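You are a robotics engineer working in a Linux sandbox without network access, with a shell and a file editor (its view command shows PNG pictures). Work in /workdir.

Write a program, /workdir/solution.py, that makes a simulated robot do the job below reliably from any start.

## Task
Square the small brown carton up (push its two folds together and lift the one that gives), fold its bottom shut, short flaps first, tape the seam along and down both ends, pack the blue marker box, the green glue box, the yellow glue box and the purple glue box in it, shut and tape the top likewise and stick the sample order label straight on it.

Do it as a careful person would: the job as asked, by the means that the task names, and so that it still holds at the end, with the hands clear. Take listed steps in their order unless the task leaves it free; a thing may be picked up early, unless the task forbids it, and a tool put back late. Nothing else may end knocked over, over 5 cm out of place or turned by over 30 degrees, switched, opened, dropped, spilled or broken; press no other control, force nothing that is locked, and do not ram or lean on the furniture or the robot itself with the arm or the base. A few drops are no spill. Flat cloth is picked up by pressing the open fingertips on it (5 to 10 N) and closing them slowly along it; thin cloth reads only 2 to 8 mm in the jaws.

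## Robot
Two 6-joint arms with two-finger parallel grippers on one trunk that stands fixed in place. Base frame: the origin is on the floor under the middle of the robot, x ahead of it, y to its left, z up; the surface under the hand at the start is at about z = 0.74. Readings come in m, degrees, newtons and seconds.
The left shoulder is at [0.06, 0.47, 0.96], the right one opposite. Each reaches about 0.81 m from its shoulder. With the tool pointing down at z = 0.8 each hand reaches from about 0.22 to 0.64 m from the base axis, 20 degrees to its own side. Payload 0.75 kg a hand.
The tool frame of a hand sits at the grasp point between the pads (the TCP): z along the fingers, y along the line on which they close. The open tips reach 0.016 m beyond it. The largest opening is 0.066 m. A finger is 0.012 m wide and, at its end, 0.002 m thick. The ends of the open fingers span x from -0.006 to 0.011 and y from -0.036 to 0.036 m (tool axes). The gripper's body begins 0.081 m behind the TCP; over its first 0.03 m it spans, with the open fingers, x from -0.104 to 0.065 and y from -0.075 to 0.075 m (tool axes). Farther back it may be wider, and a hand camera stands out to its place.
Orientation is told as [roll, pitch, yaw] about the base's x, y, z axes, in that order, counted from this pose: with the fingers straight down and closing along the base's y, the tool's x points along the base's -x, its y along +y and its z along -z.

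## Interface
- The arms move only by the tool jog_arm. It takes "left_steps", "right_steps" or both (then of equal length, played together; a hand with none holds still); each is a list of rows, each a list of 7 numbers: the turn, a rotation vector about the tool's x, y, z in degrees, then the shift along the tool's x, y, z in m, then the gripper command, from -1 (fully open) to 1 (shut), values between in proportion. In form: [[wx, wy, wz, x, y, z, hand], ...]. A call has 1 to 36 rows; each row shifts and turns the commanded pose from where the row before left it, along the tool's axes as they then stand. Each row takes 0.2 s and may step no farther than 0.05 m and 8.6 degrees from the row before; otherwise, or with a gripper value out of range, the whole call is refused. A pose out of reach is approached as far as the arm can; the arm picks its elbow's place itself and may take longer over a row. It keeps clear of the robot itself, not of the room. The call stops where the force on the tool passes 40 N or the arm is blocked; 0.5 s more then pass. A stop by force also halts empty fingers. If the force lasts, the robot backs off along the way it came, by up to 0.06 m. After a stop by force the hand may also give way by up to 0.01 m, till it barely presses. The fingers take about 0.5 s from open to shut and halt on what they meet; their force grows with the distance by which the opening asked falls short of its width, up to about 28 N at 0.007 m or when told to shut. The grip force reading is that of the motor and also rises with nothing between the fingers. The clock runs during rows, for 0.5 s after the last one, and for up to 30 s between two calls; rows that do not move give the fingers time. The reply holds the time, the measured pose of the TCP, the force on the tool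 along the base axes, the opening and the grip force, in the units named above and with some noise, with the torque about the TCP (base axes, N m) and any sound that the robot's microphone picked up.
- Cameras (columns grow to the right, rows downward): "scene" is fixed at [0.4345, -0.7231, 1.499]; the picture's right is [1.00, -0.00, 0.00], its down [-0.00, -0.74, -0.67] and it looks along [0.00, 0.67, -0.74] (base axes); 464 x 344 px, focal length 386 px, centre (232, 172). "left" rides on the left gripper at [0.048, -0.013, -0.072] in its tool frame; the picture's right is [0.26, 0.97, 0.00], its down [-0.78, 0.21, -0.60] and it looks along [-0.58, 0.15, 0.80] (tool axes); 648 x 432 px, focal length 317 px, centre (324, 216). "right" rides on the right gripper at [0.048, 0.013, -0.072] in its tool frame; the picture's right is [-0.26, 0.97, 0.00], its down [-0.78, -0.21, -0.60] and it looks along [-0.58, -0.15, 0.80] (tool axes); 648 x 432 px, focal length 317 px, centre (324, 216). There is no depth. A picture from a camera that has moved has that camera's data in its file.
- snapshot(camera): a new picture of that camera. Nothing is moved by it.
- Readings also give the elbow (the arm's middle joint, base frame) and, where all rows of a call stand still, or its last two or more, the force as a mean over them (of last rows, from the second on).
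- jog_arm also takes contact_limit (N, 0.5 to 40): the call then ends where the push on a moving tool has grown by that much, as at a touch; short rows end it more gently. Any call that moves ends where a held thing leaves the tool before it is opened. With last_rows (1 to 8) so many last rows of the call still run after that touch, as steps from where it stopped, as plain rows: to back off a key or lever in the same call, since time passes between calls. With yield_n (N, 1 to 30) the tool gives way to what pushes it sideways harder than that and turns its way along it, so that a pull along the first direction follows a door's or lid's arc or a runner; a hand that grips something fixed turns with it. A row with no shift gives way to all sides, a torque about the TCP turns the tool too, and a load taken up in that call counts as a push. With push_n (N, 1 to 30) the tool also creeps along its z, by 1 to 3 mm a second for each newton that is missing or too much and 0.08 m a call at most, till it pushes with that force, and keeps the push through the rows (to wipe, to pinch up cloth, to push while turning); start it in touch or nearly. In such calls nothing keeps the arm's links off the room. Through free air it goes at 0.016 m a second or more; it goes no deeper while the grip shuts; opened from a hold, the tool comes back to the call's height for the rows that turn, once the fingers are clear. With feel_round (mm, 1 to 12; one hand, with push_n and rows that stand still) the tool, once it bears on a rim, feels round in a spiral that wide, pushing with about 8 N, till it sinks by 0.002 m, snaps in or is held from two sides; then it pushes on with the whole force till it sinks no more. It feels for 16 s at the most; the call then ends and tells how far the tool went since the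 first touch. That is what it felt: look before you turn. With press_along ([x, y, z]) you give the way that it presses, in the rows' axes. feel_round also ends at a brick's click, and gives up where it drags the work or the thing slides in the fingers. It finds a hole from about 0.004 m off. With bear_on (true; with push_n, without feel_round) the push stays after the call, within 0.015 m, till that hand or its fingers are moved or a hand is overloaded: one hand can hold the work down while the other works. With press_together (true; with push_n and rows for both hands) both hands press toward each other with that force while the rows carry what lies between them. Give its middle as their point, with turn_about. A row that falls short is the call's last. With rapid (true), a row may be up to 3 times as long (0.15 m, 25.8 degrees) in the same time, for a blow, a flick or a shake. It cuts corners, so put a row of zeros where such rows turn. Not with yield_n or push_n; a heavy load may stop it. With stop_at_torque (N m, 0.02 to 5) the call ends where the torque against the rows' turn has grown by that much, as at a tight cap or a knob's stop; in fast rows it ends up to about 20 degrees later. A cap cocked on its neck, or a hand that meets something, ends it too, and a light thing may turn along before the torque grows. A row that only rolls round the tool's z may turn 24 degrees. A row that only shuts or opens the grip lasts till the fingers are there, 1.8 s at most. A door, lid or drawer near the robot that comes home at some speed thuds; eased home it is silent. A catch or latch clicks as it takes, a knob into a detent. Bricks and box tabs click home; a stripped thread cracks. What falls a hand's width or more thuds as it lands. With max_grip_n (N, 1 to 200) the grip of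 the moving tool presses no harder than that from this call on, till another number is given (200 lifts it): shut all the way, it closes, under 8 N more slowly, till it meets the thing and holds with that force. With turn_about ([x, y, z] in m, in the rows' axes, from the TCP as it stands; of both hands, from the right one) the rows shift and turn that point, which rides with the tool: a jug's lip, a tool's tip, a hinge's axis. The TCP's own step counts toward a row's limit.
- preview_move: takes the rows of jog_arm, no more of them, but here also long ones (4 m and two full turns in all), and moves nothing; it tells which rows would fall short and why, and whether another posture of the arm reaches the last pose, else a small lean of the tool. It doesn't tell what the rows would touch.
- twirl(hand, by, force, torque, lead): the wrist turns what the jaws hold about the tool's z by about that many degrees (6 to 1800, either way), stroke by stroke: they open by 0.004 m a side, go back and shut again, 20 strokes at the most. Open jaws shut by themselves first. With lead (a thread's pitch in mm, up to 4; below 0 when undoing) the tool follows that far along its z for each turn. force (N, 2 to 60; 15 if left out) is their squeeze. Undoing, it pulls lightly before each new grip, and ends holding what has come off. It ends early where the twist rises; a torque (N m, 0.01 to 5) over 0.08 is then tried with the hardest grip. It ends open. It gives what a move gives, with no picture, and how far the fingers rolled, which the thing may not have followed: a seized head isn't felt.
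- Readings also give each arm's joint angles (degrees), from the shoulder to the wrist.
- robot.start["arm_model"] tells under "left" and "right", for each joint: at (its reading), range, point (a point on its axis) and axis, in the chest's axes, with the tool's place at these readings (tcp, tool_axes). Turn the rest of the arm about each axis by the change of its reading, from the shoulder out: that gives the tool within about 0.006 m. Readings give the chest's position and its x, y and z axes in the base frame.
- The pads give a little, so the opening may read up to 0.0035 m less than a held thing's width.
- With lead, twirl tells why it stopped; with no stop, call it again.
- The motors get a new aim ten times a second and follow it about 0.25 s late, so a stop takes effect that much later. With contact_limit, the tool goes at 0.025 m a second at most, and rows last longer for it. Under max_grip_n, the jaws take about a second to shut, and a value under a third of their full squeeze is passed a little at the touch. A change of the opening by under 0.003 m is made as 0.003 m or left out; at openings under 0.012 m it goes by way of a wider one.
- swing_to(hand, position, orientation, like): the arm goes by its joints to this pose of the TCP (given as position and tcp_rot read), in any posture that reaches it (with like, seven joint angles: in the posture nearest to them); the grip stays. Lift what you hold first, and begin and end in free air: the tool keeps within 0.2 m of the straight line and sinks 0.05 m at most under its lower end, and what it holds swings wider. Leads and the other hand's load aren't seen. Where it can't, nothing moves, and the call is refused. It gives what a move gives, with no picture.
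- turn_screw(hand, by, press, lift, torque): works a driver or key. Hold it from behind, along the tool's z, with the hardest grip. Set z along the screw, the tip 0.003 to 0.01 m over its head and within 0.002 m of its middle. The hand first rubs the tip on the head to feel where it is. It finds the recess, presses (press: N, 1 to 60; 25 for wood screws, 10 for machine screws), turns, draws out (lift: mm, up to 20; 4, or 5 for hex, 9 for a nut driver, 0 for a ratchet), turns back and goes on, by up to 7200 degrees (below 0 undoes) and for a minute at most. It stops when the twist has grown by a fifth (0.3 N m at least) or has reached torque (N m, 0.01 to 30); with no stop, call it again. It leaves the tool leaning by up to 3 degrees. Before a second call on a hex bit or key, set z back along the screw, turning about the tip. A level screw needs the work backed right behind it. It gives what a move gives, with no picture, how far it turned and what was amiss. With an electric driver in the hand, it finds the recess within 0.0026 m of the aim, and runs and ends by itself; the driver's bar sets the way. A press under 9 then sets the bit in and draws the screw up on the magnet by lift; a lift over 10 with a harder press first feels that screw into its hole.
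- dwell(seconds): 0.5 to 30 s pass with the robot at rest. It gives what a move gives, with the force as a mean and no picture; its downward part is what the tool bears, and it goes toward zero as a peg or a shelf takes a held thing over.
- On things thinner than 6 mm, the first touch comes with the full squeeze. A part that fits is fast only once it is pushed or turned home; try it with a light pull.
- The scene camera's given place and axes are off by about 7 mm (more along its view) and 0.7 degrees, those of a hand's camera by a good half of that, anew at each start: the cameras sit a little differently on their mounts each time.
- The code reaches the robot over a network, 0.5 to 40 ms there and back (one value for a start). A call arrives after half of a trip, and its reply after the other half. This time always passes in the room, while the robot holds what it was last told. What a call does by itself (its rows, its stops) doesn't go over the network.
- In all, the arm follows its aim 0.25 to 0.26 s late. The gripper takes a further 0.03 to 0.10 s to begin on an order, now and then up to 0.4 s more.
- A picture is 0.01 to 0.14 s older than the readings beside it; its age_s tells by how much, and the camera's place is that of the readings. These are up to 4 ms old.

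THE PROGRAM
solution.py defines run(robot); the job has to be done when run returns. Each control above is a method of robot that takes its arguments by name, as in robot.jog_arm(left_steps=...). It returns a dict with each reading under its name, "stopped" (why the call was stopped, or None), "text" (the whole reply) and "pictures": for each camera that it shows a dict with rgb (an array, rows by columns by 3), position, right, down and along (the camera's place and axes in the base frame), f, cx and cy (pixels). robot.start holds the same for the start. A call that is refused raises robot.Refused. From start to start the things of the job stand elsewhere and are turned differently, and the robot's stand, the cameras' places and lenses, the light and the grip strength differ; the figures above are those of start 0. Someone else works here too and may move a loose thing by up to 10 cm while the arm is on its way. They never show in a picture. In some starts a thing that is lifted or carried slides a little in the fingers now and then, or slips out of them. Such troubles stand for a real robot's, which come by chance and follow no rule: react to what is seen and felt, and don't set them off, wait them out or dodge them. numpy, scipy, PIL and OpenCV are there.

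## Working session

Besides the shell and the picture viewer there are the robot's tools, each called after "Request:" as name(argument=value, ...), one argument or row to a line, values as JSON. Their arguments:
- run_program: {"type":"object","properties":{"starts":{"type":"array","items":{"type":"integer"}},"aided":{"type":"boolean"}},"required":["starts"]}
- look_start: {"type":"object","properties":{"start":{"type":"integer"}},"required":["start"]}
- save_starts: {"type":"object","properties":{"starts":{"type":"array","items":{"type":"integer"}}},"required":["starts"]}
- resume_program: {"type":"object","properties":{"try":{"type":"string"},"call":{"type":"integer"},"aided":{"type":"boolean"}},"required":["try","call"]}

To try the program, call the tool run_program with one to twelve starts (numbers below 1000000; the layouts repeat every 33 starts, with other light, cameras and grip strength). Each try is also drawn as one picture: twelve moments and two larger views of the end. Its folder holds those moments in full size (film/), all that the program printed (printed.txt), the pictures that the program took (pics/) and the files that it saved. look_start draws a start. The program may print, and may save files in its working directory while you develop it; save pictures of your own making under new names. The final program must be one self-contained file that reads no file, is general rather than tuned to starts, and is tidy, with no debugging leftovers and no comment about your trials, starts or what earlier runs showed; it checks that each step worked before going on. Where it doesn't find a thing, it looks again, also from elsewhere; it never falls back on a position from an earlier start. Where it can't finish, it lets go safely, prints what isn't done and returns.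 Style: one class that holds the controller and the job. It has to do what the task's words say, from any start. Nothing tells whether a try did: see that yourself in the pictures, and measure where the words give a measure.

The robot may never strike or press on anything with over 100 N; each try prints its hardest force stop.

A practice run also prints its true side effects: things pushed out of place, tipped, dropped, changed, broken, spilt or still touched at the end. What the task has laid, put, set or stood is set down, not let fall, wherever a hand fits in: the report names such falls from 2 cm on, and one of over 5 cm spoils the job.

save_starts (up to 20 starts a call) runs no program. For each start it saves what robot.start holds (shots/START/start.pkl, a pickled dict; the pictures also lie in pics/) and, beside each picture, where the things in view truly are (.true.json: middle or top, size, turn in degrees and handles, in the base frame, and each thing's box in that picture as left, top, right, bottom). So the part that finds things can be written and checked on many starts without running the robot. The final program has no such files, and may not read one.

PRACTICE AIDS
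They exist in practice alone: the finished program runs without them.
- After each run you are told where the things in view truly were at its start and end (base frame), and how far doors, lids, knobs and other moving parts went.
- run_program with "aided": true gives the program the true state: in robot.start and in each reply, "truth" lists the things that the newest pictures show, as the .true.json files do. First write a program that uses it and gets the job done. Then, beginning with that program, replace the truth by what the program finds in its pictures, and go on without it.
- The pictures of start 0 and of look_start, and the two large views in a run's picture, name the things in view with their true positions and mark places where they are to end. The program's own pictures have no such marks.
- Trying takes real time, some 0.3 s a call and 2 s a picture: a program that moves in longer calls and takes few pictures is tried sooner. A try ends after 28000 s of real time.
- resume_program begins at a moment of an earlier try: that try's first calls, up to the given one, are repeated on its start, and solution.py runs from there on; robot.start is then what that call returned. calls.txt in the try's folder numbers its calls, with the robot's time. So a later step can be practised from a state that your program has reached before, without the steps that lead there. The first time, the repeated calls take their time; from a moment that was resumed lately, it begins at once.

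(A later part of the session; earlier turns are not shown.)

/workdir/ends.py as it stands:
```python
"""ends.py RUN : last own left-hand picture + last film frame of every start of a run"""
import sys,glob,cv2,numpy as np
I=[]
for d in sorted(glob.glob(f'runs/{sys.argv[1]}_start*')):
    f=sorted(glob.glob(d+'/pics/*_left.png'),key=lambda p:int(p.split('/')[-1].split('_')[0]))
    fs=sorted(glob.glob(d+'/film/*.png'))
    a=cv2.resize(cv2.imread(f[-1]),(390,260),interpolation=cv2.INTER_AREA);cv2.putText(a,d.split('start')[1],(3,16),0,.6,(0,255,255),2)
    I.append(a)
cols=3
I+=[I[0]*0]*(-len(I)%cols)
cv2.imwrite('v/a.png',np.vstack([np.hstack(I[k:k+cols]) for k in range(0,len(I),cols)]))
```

Request:
run_program(
  starts=[657,658,659,660,661,662,663,664,665,666],
)

```text
start 657: the program ran to its end; ended at 976 s after 514 calls; force stops 0; side effects: none; picture: runs/165_start657/film.png
truly, at the start (base frame, m): small brown carton middle [0.43, 0.025, 0.742], turned -90.0 degrees; blue marker box middle [0.511, 0.429, 0.76], turned -160.0 degrees; small brown carton inside top [0.385, 0.025, 0.828], turned -90.0 degrees; green glue box middle [0.297, 0.273, 0.761], turned 68.0 degrees; yellow glue box middle [0.438, 0.219, 0.754], turned 126.0 degrees; purple glue box middle [0.323, 0.394, 0.754], turned -31.0 degrees; sample order label middle [0.525, -0.36, 0.815], turned -90.0 degrees; small brown carton back bottom flap middle [0.336, -0.145, 0.752], turned to 0.0 degrees (shut 90.0, open 0.0); small brown carton back wall middle [0.43, -0.145, 0.752], turned to 178.0 degrees (shut 90.0, open 0.0); small brown carton front bottom flap middle [0.336, 0.025, 0.742], turned to 0.0 degrees (shut 90.0, open 0.0); small brown carton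 left bottom flap middle [0.34, 0.06, 0.749], turned to 0.0 degrees (shut 90.0, open 0.0); small brown carton left wall middle [0.43, 0.06, 0.749], turned to 2.0 degrees (shut 90.0, open 0.0); small brown carton back top flap middle [0.524, -0.145, 0.752], turned to 0.0 degrees (shut 90.0, open 0.0); small brown carton front top flap middle [0.524, 0.025, 0.742], turned to 0.0 degrees (shut 90.0, open 0.0); small brown carton left top flap middle [0.52, 0.06, 0.749], turned to 0.0 degrees (shut 90.0, open 0.0); label feeder middle [0.551, -0.36, 0.777], turned -90.0 degrees
truly, at the end (base frame, m): small brown carton middle [0.347, -0.126, 0.792], turned 159.0 degrees; sample order label middle [0.361, -0.084, 0.845], turned -111.0 degrees; blue tape gun middle [0.449, -0.495, 0.769], turned 10.0 degrees; label feeder middle [0.551, -0.36, 0.777], turned -90.0 degrees; small brown carton front top flap middle [0.363, -0.086, 0.843], turned to 90.6 degrees (shut 90.0, open 0.0)
truly, parts that move: small brown carton back bottom flap turns from 90 (shut) to 0 (open) degrees: 0 at the start, 0 to 90.6 on the way, 90.2 at the end; small brown carton back wall turns from 90 (shut) to 0 (open) degrees: 178 at the start, 46.5 to 178 on the way, 92 at the end; small brown carton front bottom flap turns from 90 (shut) to 0 (open) degrees: 0 at the start, 0 to 90.6 on the way, 90.2 at the end; small brown carton left bottom flap turns from 90 (shut) to 0 (open) degrees: 0 at the start, 0 to 172 on the way, 89.9 at the end; small brown carton left wall turns from 90 (shut) to 0 (open) degrees: 2 at the start, 2 to 133.5 on the way, 88 at the end; small brown carton back top flap turns from 90 (shut) to 0 (open) degrees: 0 at the start, -45.9 to 90.6 on the way, 90.5 at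 the end; small brown carton front top flap turns from 90 (shut) to 0 (open) degrees: 0 at the start, -36.1 to 90.6 on the way, 90.6 at the end; small brown carton left top flap turns from 90 (shut) to 0 (open) degrees: 0 at the start, -39.7 to 172 on the way, 103.9 at the end
The carton is packed, taped and labelled.

start 658: the program ran to its end; ended at 1054 s after 537 calls; force stops 0; side effects: none; picture: runs/165_start658/film.png
truly, at the start (base frame, m): small brown carton middle [0.38, 0.025, 0.742], turned -90.0 degrees; blue marker box middle [0.546, 0.2, 0.76], turned -178.0 degrees; small brown carton inside top [0.335, 0.025, 0.828], turned -90.0 degrees; green glue box middle [0.537, 0.28, 0.761], turned 7.0 degrees; yellow glue box middle [0.31, 0.23, 0.754], turned 0.0 degrees; purple glue box middle [0.418, 0.348, 0.754], turned -109.0 degrees; sample order label middle [0.475, -0.36, 0.815], turned -90.0 degrees; small brown carton back wall middle [0.38, -0.145, 0.752], turned to 178.0 degrees (shut 90.0, open 0.0); small brown carton left wall middle [0.38, 0.06, 0.749], turned to 2.0 degrees (shut 90.0, open 0.0); small brown carton front bottom flap middle [0.286, 0.025, 0.742], turned to 0.0 degrees (shut 90.0, open 0.0); small brown carton back bottom flap middle [0.286, -0.145, 0.752], turned to 0.0 degrees (shut 90.0, open 0.0); small brown carton left bottom flap middle [0.29, 0.06, 0.749], turned to 0.0 degrees (shut 90.0, open 0.0); small brown carton front top flap middle [0.474, 0.025, 0.742], turned to 0.0 degrees (shut 90.0, open 0.0); small brown carton back top flap middle [0.474, -0.145, 0.752], turned to 0.0 degrees (shut 90.0, open 0.0); small brown carton left top flap middle [0.47, 0.06, 0.749], turned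 to 0.0 degrees (shut 90.0, open 0.0); label feeder middle [0.501, -0.36, 0.777], turned -90.0 degrees
truly, at the end (base frame, m): small brown carton middle [0.36, -0.138, 0.792], turned 158.0 degrees; sample order label middle [0.375, -0.095, 0.845], turned -110.0 degrees; label feeder middle [0.5, -0.359, 0.777], turned -91.0 degrees; blue tape gun middle [0.393, -0.497, 0.769], turned 11.0 degrees; small brown carton front top flap middle [0.376, -0.098, 0.843], turned to 90.6 degrees (shut 90.0, open 0.0)
truly, parts that move: small brown carton back wall turns from 90 (shut) to 0 (open) degrees: 178 at the start, 47.9 to 178 on the way, 92.2 at the end; small brown carton left wall turns from 90 (shut) to 0 (open) degrees: 2 at the start, 2 to 132.1 on the way, 87.8 at the end; small brown carton front bottom flap turns from 90 (shut) to 0 (open) degrees: 0 at the start, -0.5 to 90.6 on the way, 90.3 at the end; small brown carton back bottom flap turns from 90 (shut) to 0 (open) degrees: 0 at the start, 0 to 90.6 on the way, 90.3 at the end; small brown carton left bottom flap turns from 90 (shut) to 0 (open) degrees: 0 at the start, -0.3 to 172 on the way, 90 at the end; small brown carton front top flap turns from 90 (shut) to 0 (open) degrees: 0 at the start, -39.3 to 90.6 on the way, 90.6 at the end; small brown carton back top flap turns from 90 (shut) to 0 (open) degrees: 0 at the start, -38.9 to 90.6 on the way, 90.5 at the end; small brown carton left top flap turns from 90 (shut) to 0 (open) degrees: 0 at the start, -39.1 to 172 on the way, 103.8 at the end
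The carton is packed, taped and labelled.

start 659: the program ran to its end; ended at 1027 s after 519 calls; force stops 0; side effects: none; picture: runs/165_start659/film.png
truly, at the start (base frame, m): blue marker box middle [0.56, 0.259, 0.76], turned 176.0 degrees; small brown carton inside top [0.427, 0.074, 0.828], turned -123.0 degrees; green glue box middle [0.536, 0.349, 0.761], turned 33.0 degrees; yellow glue box middle [0.324, 0.27, 0.754], turned -43.0 degrees; purple glue box middle [0.405, 0.47, 0.754], turned 44.0 degrees; sample order label middle [0.561, -0.294, 0.815], turned -91.0 degrees; small brown carton back bottom flap middle [0.294, -0.042, 0.752], turned to 0.0 degrees (shut 90.0, open 0.0); small brown carton right bottom flap middle [0.278, -0.074, 0.745], turned to -0.0 degrees (shut 90.0, open 0.0); small brown carton back wall middle [0.373, -0.093, 0.752], turned to 178.0 degrees (shut 90.0, open 0.0); small brown carton right wall middle [0.353, -0.123, 0.745], turned to 2.0 degrees (shut 90.0, open 0.0); small brown carton left bottom flap middle [0.408, 0.128, 0.749], turned to 0.0 degrees (shut 90.0, open 0.0); small brown carton front bottom flap middle [0.386, 0.1, 0.742], turned to 0.0 degrees (shut 90.0, open 0.0); small brown carton back top flap middle [0.451, -0.144, 0.752], turned to 0.0 degrees (shut 90.0, open 0.0); small brown carton right top flap middle [0.429, -0.172, 0.745], turned to -0.0 degrees (shut 90.0, open 0.0); small brown carton left wall middle [0.484, 0.079, 0.749], turned to 2.0 degrees (shut 90.0, open 0.0); small brown carton front top flap middle [0.543, -0.001, 0.742], turned to 0.0 degrees (shut 90.0, open 0.0)
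truly, at the end (base frame, m): small brown carton middle [0.341, -0.128, 0.792], turned 159.0 degrees; sample order label middle [0.356, -0.084, 0.844], turned -111.0 degrees; blue tape gun middle [0.472, -0.488, 0.769], turned 17.0 degrees; small brown carton front top flap middle [0.356, -0.088, 0.842], turned to 90.9 degrees (shut 90.0, open 0.0); label feeder middle [0.587, -0.295, 0.777], turned -91.0 degrees
truly, parts that move: small brown carton back bottom flap turns from 90 (shut) to 0 (open) degrees: 0 at the start, 0 to 91 on the way, 90.3 at the end; small brown carton right bottom flap turns from 90 (shut) to 0 (open) degrees: -0 at the start, -0.9 to 172 on the way, 89.8 at the end; small brown carton back wall turns from 90 (shut) to 0 (open) degrees: 178 at the start, 46.3 to 178 on the way, 90.5 at the end; small brown carton right wall turns from 90 (shut) to 0 (open) degrees: 2 at the start, 2 to 133.7 on the way, 89.5 at the end; small brown carton left bottom flap turns from 90 (shut) to 0 (open) degrees: 0 at the start, -0.2 to 172 on the way, 90 at the end; small brown carton front bottom flap turns from 90 (shut) to 0 (open) degrees: 0 at the start, 0 to 91 on the way, 90.3 at the end; small brown carton back top flap turns from 90 (shut) to 0 (open) degrees: 0 at the start, -43.3 to 91 on the way, 90.9 at the end; small brown carton right top flap turns from 90 (shut) to 0 (open) degrees: -0 at the start, -39.8 to 172 on the way, 103.6 at the end
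The carton is packed, taped and labelled.

start 660: the program ran to its end; ended at 1068 s after 548 calls; force stops 0; side effects: none; picture: runs/165_start660/film.png
truly, at the start (base frame, m): blue marker box middle [0.556, 0.23, 0.76], turned 36.0 degrees; small brown carton inside top [0.278, -0.034, 0.828], turned -93.0 degrees; green glue box middle [0.3, 0.333, 0.761], turned 77.0 degrees; yellow glue box middle [0.402, 0.186, 0.754], turned -17.0 degrees; purple glue box middle [0.444, 0.334, 0.754], turned -5.0 degrees; sample order label middle [0.513, -0.393, 0.815], turned -82.0 degrees; small brown carton left wall middle [0.324, -0.001, 0.749], turned to 2.0 degrees (shut 90.0, open 0.0); small brown carton back wall middle [0.314, -0.206, 0.752], turned to 178.0 degrees (shut 90.0, open 0.0); small brown carton front top flap middle [0.416, -0.041, 0.742], turned to 0.0 degrees (shut 90.0, open 0.0); small brown carton left top flap middle [0.414, -0.006, 0.749], turned to 0.0 degrees (shut 90.0, open 0.0); small brown carton back top flap middle [0.408, -0.211, 0.752], turned to 0.0 degrees (shut 90.0, open 0.0); small brown carton front bottom flap middle [0.229, -0.032, 0.742], turned to 0.0 degrees (shut 90.0, open 0.0); small brown carton left bottom flap middle [0.235, 0.003, 0.749], turned to 0.0 degrees (shut 90.0, open 0.0); small brown carton back bottom flap middle [0.221, -0.201, 0.752], turned to 0.0 degrees (shut 90.0, open 0.0); label feeder middle [0.539, -0.389, 0.777], turned -82.0 degrees
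truly, at the end (base frame, m): small brown carton middle [0.358, -0.137, 0.792], turned 160.0 degrees; sample order label middle [0.368, -0.09, 0.845], turned -109.0 degrees; label feeder middle [0.539, -0.389, 0.777], turned -82.0 degrees; blue tape gun middle [0.426, -0.563, 0.769], turned 5.0 degrees; small brown carton front top flap middle [0.373, -0.096, 0.843], turned to 90.4 degrees (shut 90.0, open 0.0)
truly, parts that move: small brown carton left wall turns from 90 (shut) to 0 (open) degrees: 2 at the start, 2 to 132.5 on the way, 87.8 at the end; small brown carton back wall turns from 90 (shut) to 0 (open) degrees: 178 at the start, 47.5 to 178 on the way, 92.2 at the end; small brown carton front top flap turns from 90 (shut) to 0 (open) degrees: 0 at the start, -39.2 to 90.6 on the way, 90.4 at the end; small brown carton left top flap turns from 90 (shut) to 0 (open) degrees: 0 at the start, -40.1 to 172 on the way, 103.8 at the end; small brown carton back top flap turns from 90 (shut) to 0 (open) degrees: 0 at the start, -43.3 to 90.6 on the way, 90.5 at the end; small brown carton front bottom flap turns from 90 (shut) to 0 (open) degrees: 0 at the start, -0.8 to 90.6 on the way, 90.3 at the end; small brown carton left bottom flap turns from 90 (shut) to 0 (open) degrees: 0 at the start, -0.7 to 172 on the way, 90 at the end; small brown carton back bottom flap turns from 90 (shut) to 0 (open) degrees: 0 at the start, 0 to 90.6 on the way, 90.3 at the end
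Trying to pack the purple box: the purple is not where it was
The carton is packed, taped and labelled.

start 661: the program ran to its end; ended at 1103 s after 576 calls; force stops 0; side effects: none; picture: runs/165_start661/film.png
truly, at the start (base frame, m): small brown carton middle [0.384, -0.063, 0.742], turned -62.0 degrees; blue marker box middle [0.484, 0.225, 0.76], turned -179.0 degrees; small brown carton inside top [0.344, -0.084, 0.828], turned -62.0 degrees; green glue box middle [0.527, 0.126, 0.761], turned -4.0 degrees; yellow glue box middle [0.318, 0.142, 0.754], turned -146.0 degrees; purple glue box middle [0.272, 0.326, 0.754], turned 145.0 degrees; sample order label middle [0.52, -0.431, 0.815], turned -94.0 degrees; small brown carton front bottom flap middle [0.301, -0.107, 0.742], turned to 0.0 degrees (shut 90.0, open 0.0); small brown carton left bottom flap middle [0.288, -0.074, 0.749], turned to 0.0 degrees (shut 90.0, open 0.0); small brown carton left wall middle [0.367, -0.032, 0.749], turned to 2.0 degrees (shut 90.0, open 0.0); small brown carton back bottom flap middle [0.379, -0.257, 0.752], turned to 0.0 degrees (shut 90.0, open 0.0); small brown carton back wall middle [0.463, -0.214, 0.752], turned to 178.0 degrees (shut 90.0, open 0.0); small brown carton left top flap middle [0.447, 0.01, 0.749], turned to 0.0 degrees (shut 90.0, open 0.0); small brown carton front top flap middle [0.467, -0.02, 0.742], turned to 0.0 degrees (shut 90.0, open 0.0); small brown carton back top flap middle [0.546, -0.17, 0.752], turned to 0.0 degrees (shut 90.0, open 0.0); label feeder middle [0.546, -0.433, 0.777], turned -94.0 degrees
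truly, at the end (base frame, m): small brown carton middle [0.356, -0.139, 0.792], turned 159.0 degrees; sample order label middle [0.369, -0.096, 0.845], turned -110.0 degrees; label feeder middle [0.546, -0.433, 0.777], turned -94.0 degrees; small brown carton front top flap middle [0.371, -0.099, 0.842], turned to 90.8 degrees (shut 90.0, open 0.0); blue tape gun middle [0.456, -0.592, 0.769], turned -7.0 degrees
truly, parts that move: small brown carton front bottom flap turns from 90 (shut) to 0 (open) degrees: 0 at the start, 0 to 90.7 on the way, 90.2 at the end; small brown carton left bottom flap turns from 90 (shut) to 0 (open) degrees: 0 at the start, -1 to 167.7 on the way, 89.9 at the end; small brown carton left wall turns from 90 (shut) to 0 (open) degrees: 2 at the start, 2 to 134.6 on the way, 88.9 at the end; small brown carton back bottom flap turns from 90 (shut) to 0 (open) degrees: 0 at the start, 0 to 90.8 on the way, 90.2 at the end; small brown carton back wall turns from 90 (shut) to 0 (open) degrees: 178 at the start, 45.4 to 178 on the way, 91.1 at the end; small brown carton left top flap turns from 90 (shut) to 0 (open) degrees: 0 at the start, -40.4 to 172 on the way, 103.6 at the end; small brown carton front top flap turns from 90 (shut) to 0 (open) degrees: 0 at the start, -40.6 to 90.8 on the way, 90.8 at the end; small brown carton back top flap turns from 90 (shut) to 0 (open) degrees: 0 at the start, -39.5 to 90.8 on the way, 90.7 at the end
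Trying to make room: the green is not where it was
Trying to pack the purple box: the left arm cannot follow its way
Trying to pack the green box: the green is not where it was
The carton is packed, taped and labelled.

start 662: the program ran to its end; ended at 1006 s after 525 calls; force stops 0; side effects: none; picture: runs/165_start662/film.png
truly, at the start (base frame, m): blue marker box middle [0.548, 0.364, 0.76], turned -89.0 degrees; small brown carton inside top [0.289, 0.055, 0.828], turned -77.0 degrees; green glue box middle [0.429, 0.447, 0.761], turned 91.0 degrees; yellow glue box middle [0.38, 0.304, 0.754], turned -9.0 degrees; purple glue box middle [0.313, 0.493, 0.754], turned 174.0 degrees; sample order label middle [0.379, -0.294, 0.815], turned -98.0 degrees; small brown carton back bottom flap middle [0.28, -0.122, 0.752], turned to 0.0 degrees (shut 90.0, open 0.0); small brown carton front bottom flap middle [0.241, 0.043, 0.742], turned to 0.0 degrees (shut 90.0, open 0.0); small brown carton back wall middle [0.371, -0.1, 0.752], turned to 178.0 degrees (shut 90.0, open 0.0); small brown carton left bottom flap middle [0.236, 0.078, 0.749], turned to 0.0 degrees (shut 90.0, open 0.0); small brown carton left wall middle [0.324, 0.099, 0.749], turned to 2.0 degrees (shut 90.0, open 0.0); small brown carton back top flap middle [0.462, -0.079, 0.752], turned to 0.0 degrees (shut 90.0, open 0.0); small brown carton front top flap middle [0.423, 0.087, 0.742], turned to 0.0 degrees (shut 90.0, open 0.0); small brown carton left top flap middle [0.411, 0.12, 0.749], turned to 0.0 degrees (shut 90.0, open 0.0); label feeder middle [0.405, -0.297, 0.777], turned -98.0 degrees
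truly, at the end (base frame, m): small brown carton middle [0.356, -0.132, 0.792], turned 159.0 degrees; sample order label middle [0.371, -0.089, 0.845], turned -111.0 degrees; label feeder middle [0.406, -0.296, 0.777], turned -99.0 degrees; blue tape gun middle [0.435, -0.466, 0.769], turned -10.0 degrees; small brown carton front top flap middle [0.371, -0.091, 0.843], turned to 90.6 degrees (shut 90.0, open 0.0)
truly, parts that move: small brown carton back bottom flap turns from 90 (shut) to 0 (open) degrees: 0 at the start, 0 to 90.6 on the way, 90.2 at the end; small brown carton front bottom flap turns from 90 (shut) to 0 (open) degrees: 0 at the start, -0.4 to 90.7 on the way, 90.2 at the end; small brown carton back wall turns from 90 (shut) to 0 (open) degrees: 178 at the start, 47.2 to 178 on the way, 92 at the end; small brown carton left bottom flap turns from 90 (shut) to 0 (open) degrees: 0 at the start, 0 to 172 on the way, 89.9 at the end; small brown carton left wall turns from 90 (shut) to 0 (open) degrees: 2 at the start, 2 to 132.8 on the way, 88 at the end; small brown carton back top flap turns from 90 (shut) to 0 (open) degrees: 0 at the start, -45.8 to 90.6 on the way, 90.5 at the end; small brown carton front top flap turns from 90 (shut) to 0 (open) degrees: 0 at the start, -37.7 to 90.6 on the way, 90.6 at the end; small brown carton left top flap turns from 90 (shut) to 0 (open) degrees: 0 at the start, -40.3 to 172 on the way, 103.9 at the end
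The carton is packed, taped and labelled.

start 663: the program ran to its end; ended at 1079 s after 562 calls; force stops 0; side effects: none; picture: runs/165_start663/film.png
truly, at the start (base frame, m): blue marker box middle [0.467, 0.415, 0.76], turned 49.0 degrees; small brown carton inside top [0.288, -0.053, 0.828], turned -75.0 degrees; green glue box middle [0.577, 0.003, 0.761], turned 27.0 degrees; yellow glue box middle [0.268, 0.207, 0.754], turned -159.0 degrees; purple glue box middle [0.282, 0.362, 0.754], turned -131.0 degrees; sample order label middle [0.482, -0.383, 0.815], turned -81.0 degrees; small brown carton back wall middle [0.374, -0.205, 0.752], turned to 178.0 degrees (shut 90.0, open 0.0); small brown carton back top flap middle [0.465, -0.182, 0.752], turned to 0.0 degrees (shut 90.0, open 0.0); small brown carton back bottom flap middle [0.283, -0.229, 0.752], turned to 0.0 degrees (shut 90.0, open 0.0); small brown carton front top flap middle [0.421, -0.017, 0.742], turned to 0.0 degrees (shut 90.0, open 0.0); small brown carton left wall middle [0.322, -0.007, 0.749], turned to 2.0 degrees (shut 90.0, open 0.0); small brown carton left top flap middle [0.409, 0.016, 0.749], turned to 0.0 degrees (shut 90.0, open 0.0); small brown carton front bottom flap middle [0.24, -0.065, 0.742], turned to 0.0 degrees (shut 90.0, open 0.0); small brown carton left bottom flap middle [0.235, -0.03, 0.749], turned to 0.0 degrees (shut 90.0, open 0.0); label feeder middle [0.508, -0.379, 0.777], turned -81.0 degrees; blue tape gun middle [0.391, -0.525, 0.769], turned 0.0 degrees
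truly, at the end (base frame, m): small brown carton middle [0.353, -0.137, 0.792], turned 160.0 degrees; sample order label middle [0.365, -0.094, 0.845], turned -110.0 degrees; label feeder middle [0.508, -0.379, 0.777], turned -81.0 degrees; blue tape gun middle [0.421, -0.524, 0.769], turned 9.0 degrees; small brown carton front top flap middle [0.368, -0.096, 0.843], turned to 90.6 degrees (shut 90.0, open 0.0)
truly, parts that move: small brown carton back wall turns from 90 (shut) to 0 (open) degrees: 178 at the start, 45.4 to 178 on the way, 92.2 at the end; small brown carton back top flap turns from 90 (shut) to 0 (open) degrees: 0 at the start, -40.7 to 90.6 on the way, 90.5 at the end; small brown carton back bottom flap turns from 90 (shut) to 0 (open) degrees: 0 at the start, -0.5 to 90.6 on the way, 90.2 at the end; small brown carton front top flap turns from 90 (shut) to 0 (open) degrees: 0 at the start, -40.8 to 90.6 on the way, 90.6 at the end; small brown carton left wall turns from 90 (shut) to 0 (open) degrees: 2 at the start, 2 to 134.6 on the way, 87.8 at the end; small brown carton left top flap turns from 90 (shut) to 0 (open) degrees: 0 at the start, -38.8 to 172 on the way, 102.9 at the end; small brown carton front bottom flap turns from 90 (shut) to 0 (open) degrees: 0 at the start, -0.4 to 90.6 on the way, 90 at the end; small brown carton left bottom flap turns from 90 (shut) to 0 (open) degrees: 0 at the start, 0 to 172 on the way, 89.9 at the end
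The carton is packed, taped and labelled.

start 664: the program ran to its end; ended at 1082 s after 541 calls; force stops 0; side effects: none; picture: runs/165_start664/film.png
truly, at the start (base frame, m): small brown carton middle [0.271, -0.051, 0.742], turned -68.0 degrees; blue marker box middle [0.542, 0.165, 0.76], turned 76.0 degrees; small brown carton inside top [0.229, -0.068, 0.828], turned -68.0 degrees; green glue box middle [0.379, 0.209, 0.761], turned 136.0 degrees; yellow glue box middle [0.251, 0.18, 0.754], turned -118.0 degrees; purple glue box middle [0.357, 0.354, 0.754], turned 30.0 degrees; sample order label middle [0.411, -0.394, 0.815], turned -80.0 degrees; small brown carton left wall middle [0.257, -0.018, 0.749], turned to 2.0 degrees (shut 90.0, open 0.0); small brown carton back wall middle [0.335, -0.208, 0.752], turned to 178.0 degrees (shut 90.0, open 0.0); small brown carton front bottom flap middle [0.184, -0.087, 0.742], turned to 0.0 degrees (shut 90.0, open 0.0); small brown carton left bottom flap middle [0.174, -0.053, 0.749], turned to 0.0 degrees (shut 90.0, open 0.0); small brown carton back bottom flap middle [0.249, -0.244, 0.752], turned to 0.0 degrees (shut 90.0, open 0.0); small brown carton left top flap middle [0.34, 0.016, 0.749], turned to 0.0 degrees (shut 90.0, open 0.0); small brown carton front top flap middle [0.357, -0.015, 0.742], turned to 0.0 degrees (shut 90.0, open 0.0); small brown carton back top flap middle [0.422, -0.172, 0.752], turned to 0.0 degrees (shut 90.0, open 0.0); label feeder middle [0.437, -0.389, 0.777], turned -80.0 degrees
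truly, at the end (base frame, m): small brown carton middle [0.359, -0.134, 0.792], turned 159.0 degrees; sample order label middle [0.37, -0.089, 0.845], turned -110.0 degrees; label feeder middle [0.437, -0.389, 0.777], turned -80.0 degrees; blue tape gun middle [0.41, -0.564, 0.769], turned 18.0 degrees; small brown carton front top flap middle [0.375, -0.094, 0.843], turned to 90.6 degrees (shut 90.0, open 0.0)
truly, parts that move: small brown carton left wall turns from 90 (shut) to 0 (open) degrees: 2 at the start, 2 to 130.5 on the way, 87.8 at the end; small brown carton back wall turns from 90 (shut) to 0 (open) degrees: 178 at the start, 49.5 to 178 on the way, 92.2 at the end; small brown carton front bottom flap turns from 90 (shut) to 0 (open) degrees: 0 at the start, 0 to 90.7 on the way, 90.2 at the end; small brown carton left bottom flap turns from 90 (shut) to 0 (open) degrees: 0 at the start, -0.9 to 172 on the way, 89.9 at the end; small brown carton back bottom flap turns from 90 (shut) to 0 (open) degrees: 0 at the start, 0 to 90.6 on the way, 90.2 at the end; small brown carton left top flap turns from 90 (shut) to 0 (open) degrees: 0 at the start, -39.6 to 172 on the way, 103.8 at the end; small brown carton front top flap turns from 90 (shut) to 0 (open) degrees: 0 at the start, -38.8 to 90.6 on the way, 90.6 at the end; small brown carton back top flap turns from 90 (shut) to 0 (open) degrees: 0 at the start, -38.3 to 90.6 on the way, 90.5 at the end
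The carton is packed, taped and labelled.

start 665: the program ran to its end; ended at 1072 s after 529 calls; force stops 0; side effects: none; picture: runs/165_start665/film.png
truly, at the start (base frame, m): blue marker box middle [0.618, 0.383, 0.76], turned 100.0 degrees; small brown carton inside top [0.301, 0.062, 0.828], turned -75.0 degrees; green glue box middle [0.552, 0.028, 0.761], turned -62.0 degrees; yellow glue box middle [0.323, 0.302, 0.754], turned -103.0 degrees; purple glue box middle [0.266, 0.462, 0.754], turned 16.0 degrees; sample order label middle [0.385, -0.283, 0.815], turned -86.0 degrees; small brown carton back wall middle [0.387, -0.091, 0.752], turned to 178.0 degrees (shut 90.0, open 0.0); small brown carton back bottom flap middle [0.297, -0.115, 0.752], turned to 0.0 degrees (shut 90.0, open 0.0); small brown carton back top flap middle [0.478, -0.067, 0.752], turned to 0.0 degrees (shut 90.0, open 0.0); small brown carton front bottom flap middle [0.254, 0.049, 0.742], turned to 0.0 degrees (shut 90.0, open 0.0); small brown carton left wall middle [0.335, 0.107, 0.749], turned to 2.0 degrees (shut 90.0, open 0.0); small brown carton left bottom flap middle [0.248, 0.084, 0.749], turned to 0.0 degrees (shut 90.0, open 0.0); small brown carton front top flap middle [0.435, 0.097, 0.742], turned to 0.0 degrees (shut 90.0, open 0.0); small brown carton left top flap middle [0.422, 0.13, 0.749], turned to 0.0 degrees (shut 90.0, open 0.0); label feeder middle [0.411, -0.281, 0.777], turned -86.0 degrees
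truly, at the end (base frame, m): small brown carton middle [0.358, -0.137, 0.792], turned 159.0 degrees; sample order label middle [0.37, -0.094, 0.845], turned -111.0 degrees; label feeder middle [0.411, -0.281, 0.777], turned -86.0 degrees; blue tape gun middle [0.48, -0.475, 0.769], turned 17.0 degrees; small brown carton front top flap middle [0.374, -0.097, 0.843], turned to 90.6 degrees (shut 90.0, open 0.0)
truly, parts that move: small brown carton back wall turns from 90 (shut) to 0 (open) degrees: 178 at the start, 46.3 to 178 on the way, 91.8 at the end; small brown carton back bottom flap turns from 90 (shut) to 0 (open) degrees: 0 at the start, 0 to 90.6 on the way, 90.2 at the end; small brown carton back top flap turns from 90 (shut) to 0 (open) degrees: 0 at the start, -39.2 to 90.7 on the way, 90.6 at the end; small brown carton front bottom flap turns from 90 (shut) to 0 (open) degrees: 0 at the start, -0.6 to 90.6 on the way, 90.2 at the end; small brown carton left wall turns from 90 (shut) to 0 (open) degrees: 2 at the start, 2 to 133.7 on the way, 88.2 at the end; small brown carton left bottom flap turns from 90 (shut) to 0 (open) degrees: 0 at the start, -0.5 to 167.3 on the way, 89.9 at the end; small brown carton front top flap turns from 90 (shut) to 0 (open) degrees: 0 at the start, -39.2 to 90.6 on the way, 90.6 at the end; small brown carton left top flap turns from 90 (shut) to 0 (open) degrees: 0 at the start, -39.2 to 169.9 on the way, 101.4 at the end
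Trying to pack the purple box: the purple is not where it was
The carton is packed, taped and labelled.

start 666: the program ran to its end; ended at 1022 s after 532 calls; force stops 0; side effects: none; picture: runs/165_start666/film.png
truly, at the start (base frame, m): small brown carton middle [0.308, -0.011, 0.742], turned -79.0 degrees; blue marker box middle [0.537, 0.167, 0.76], turned -84.0 degrees; small brown carton inside top [0.265, -0.02, 0.828], turned -79.0 degrees; green glue box middle [0.481, 0.432, 0.761], turned 70.0 degrees; yellow glue box middle [0.326, 0.203, 0.754], turned -54.0 degrees; purple glue box middle [0.312, 0.34, 0.754], turned -74.0 degrees; sample order label middle [0.44, -0.352, 0.815], turned -83.0 degrees; small brown carton left wall middle [0.301, 0.024, 0.749], turned to 2.0 degrees (shut 90.0, open 0.0); small brown carton left bottom flap middle [0.213, 0.006, 0.749], turned to 0.0 degrees (shut 90.0, open 0.0); small brown carton front bottom flap middle [0.216, -0.03, 0.742], turned to 0.0 degrees (shut 90.0, open 0.0); small brown carton left top flap middle [0.39, 0.041, 0.749], turned to 0.0 degrees (shut 90.0, open 0.0); small brown carton back wall middle [0.342, -0.177, 0.752], turned to 178.0 degrees (shut 90.0, open 0.0); small brown carton front top flap middle [0.4, 0.008, 0.742], turned to 0.0 degrees (shut 90.0, open 0.0); small brown carton back bottom flap middle [0.25, -0.196, 0.752], turned to 0.0 degrees (shut 90.0, open 0.0); small brown carton back top flap middle [0.434, -0.159, 0.752], turned to 0.0 degrees (shut 90.0, open 0.0); label feeder middle [0.466, -0.348, 0.777], turned -83.0 degrees
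truly, at the end (base frame, m): small brown carton middle [0.352, -0.135, 0.792], turned 158.0 degrees; sample order label middle [0.367, -0.092, 0.845], turned -111.0 degrees; label feeder middle [0.465, -0.348, 0.777], turned -83.0 degrees; blue tape gun middle [0.45, -0.526, 0.769], turned 13.0 degrees; small brown carton front top flap middle [0.368, -0.095, 0.843], turned to 90.6 degrees (shut 90.0, open 0.0)
truly, parts that move: small brown carton left wall turns from 90 (shut) to 0 (open) degrees: 2 at the start, 2 to 132.9 on the way, 88 at the end; small brown carton left bottom flap turns from 90 (shut) to 0 (open) degrees: 0 at the start, -0.3 to 172 on the way, 89.9 at the end; small brown carton front bottom flap turns from 90 (shut) to 0 (open) degrees: 0 at the start, -0.5 to 90.6 on the way, 90.2 at the end; small brown carton left top flap turns from 90 (shut) to 0 (open) degrees: 0 at the start, -41.2 to 172 on the way, 103.9 at the end; small brown carton back wall turns from 90 (shut) to 0 (open) degrees: 178 at the start, 47.1 to 178 on the way, 92 at the end; small brown carton front top flap turns from 90 (shut) to 0 (open) degrees: 0 at the start, -38.6 to 90.6 on the way, 90.6 at the end; small brown carton back bottom flap turns from 90 (shut) to 0 (open) degrees: 0 at the start, 0 to 90.6 on the way, 90.2 at the end; small brown carton back top flap turns from 90 (shut) to 0 (open) degrees: 0 at the start, -44.3 to 90.6 on the way, 90.5 at the end
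Trying to pack the purple box: stopped in row 4 (left hand): the held thing left the tool; the commanded pose is now the measured one
The carton is packed, taped and labelled.
```

```bash
cd /workdir; python3 ends.py 165; cmp solution.py final_f.py && cmp solution.py runs/165_start666/solution.py && echo same; grep -n -i "start [0-9]\|truth\|debug\|trial run\|pickle\|open(" solution.py; python3 - <<'E'
from PIL import Image, ImageDraw
import glob
W,H=400,300
im=Image.new('RGB',(W*4,H*3))
for i,d in enumerate(sorted(glob.glob('runs/165_start*'))):
    p=Image.open(sorted(glob.glob(d+'/film/*'))[-1]).convert('RGB').resize((W,H)); ImageDraw.Draw(p).text((4,4),d[-3:],fill='yellow'); im.paste(p,(i%4*W,i//4*H))
im.save('v/b.png')
E
```

```text
same
```

View /workdir/v/a.png

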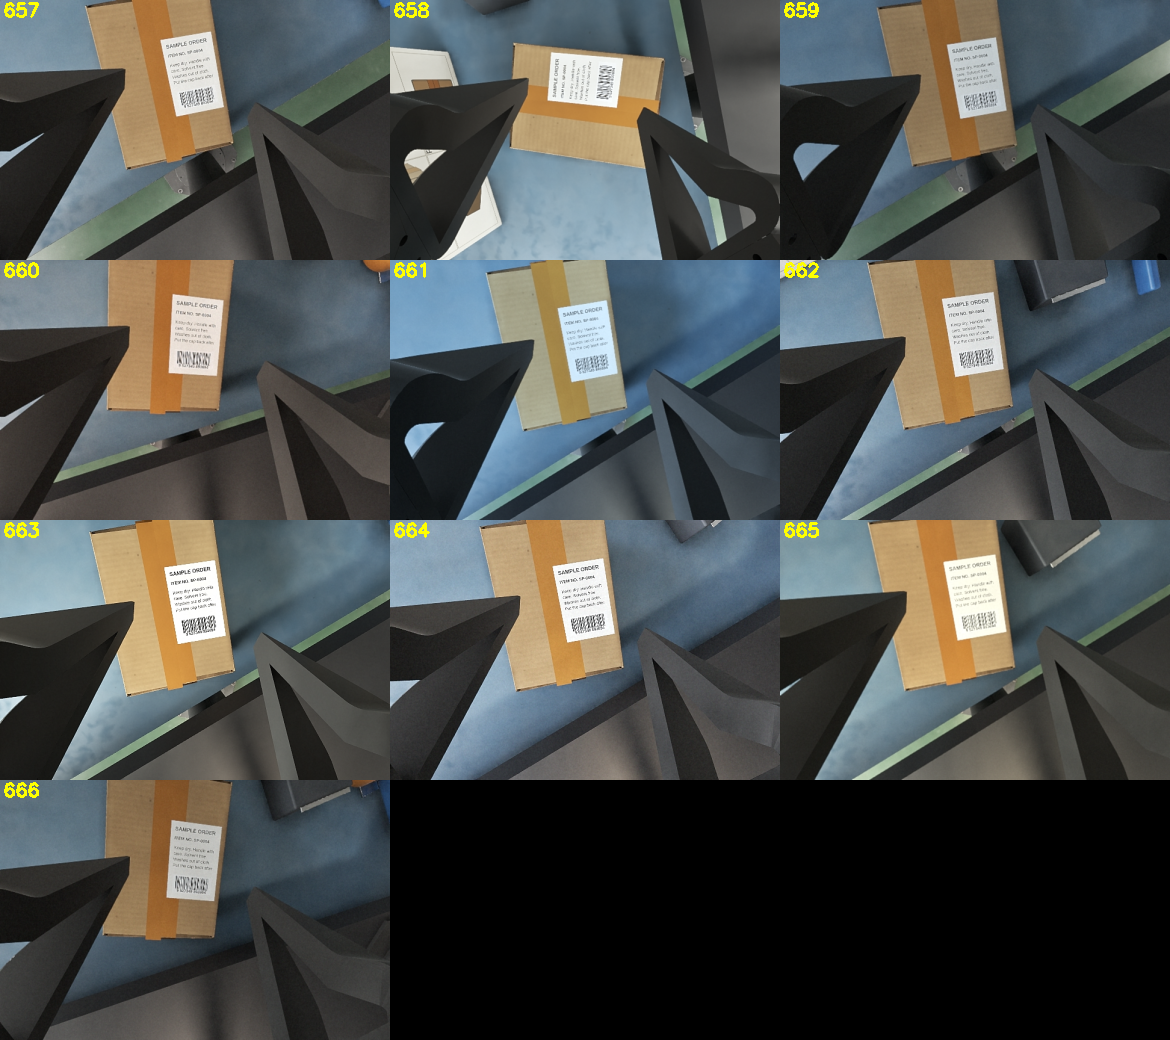

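View /workdir/v/b.png

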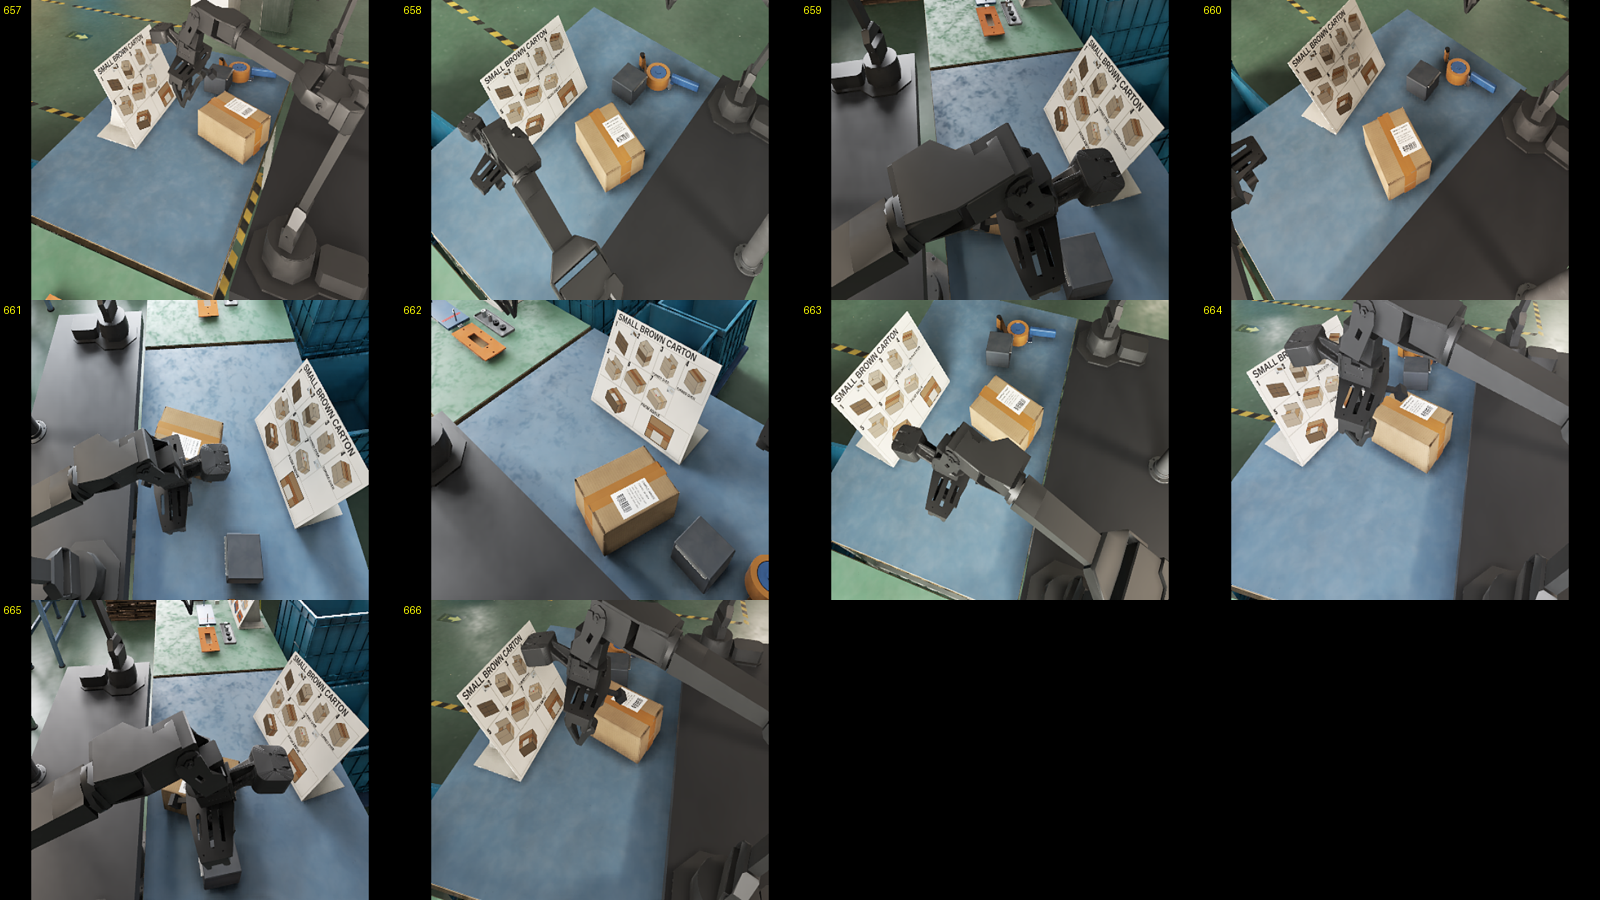

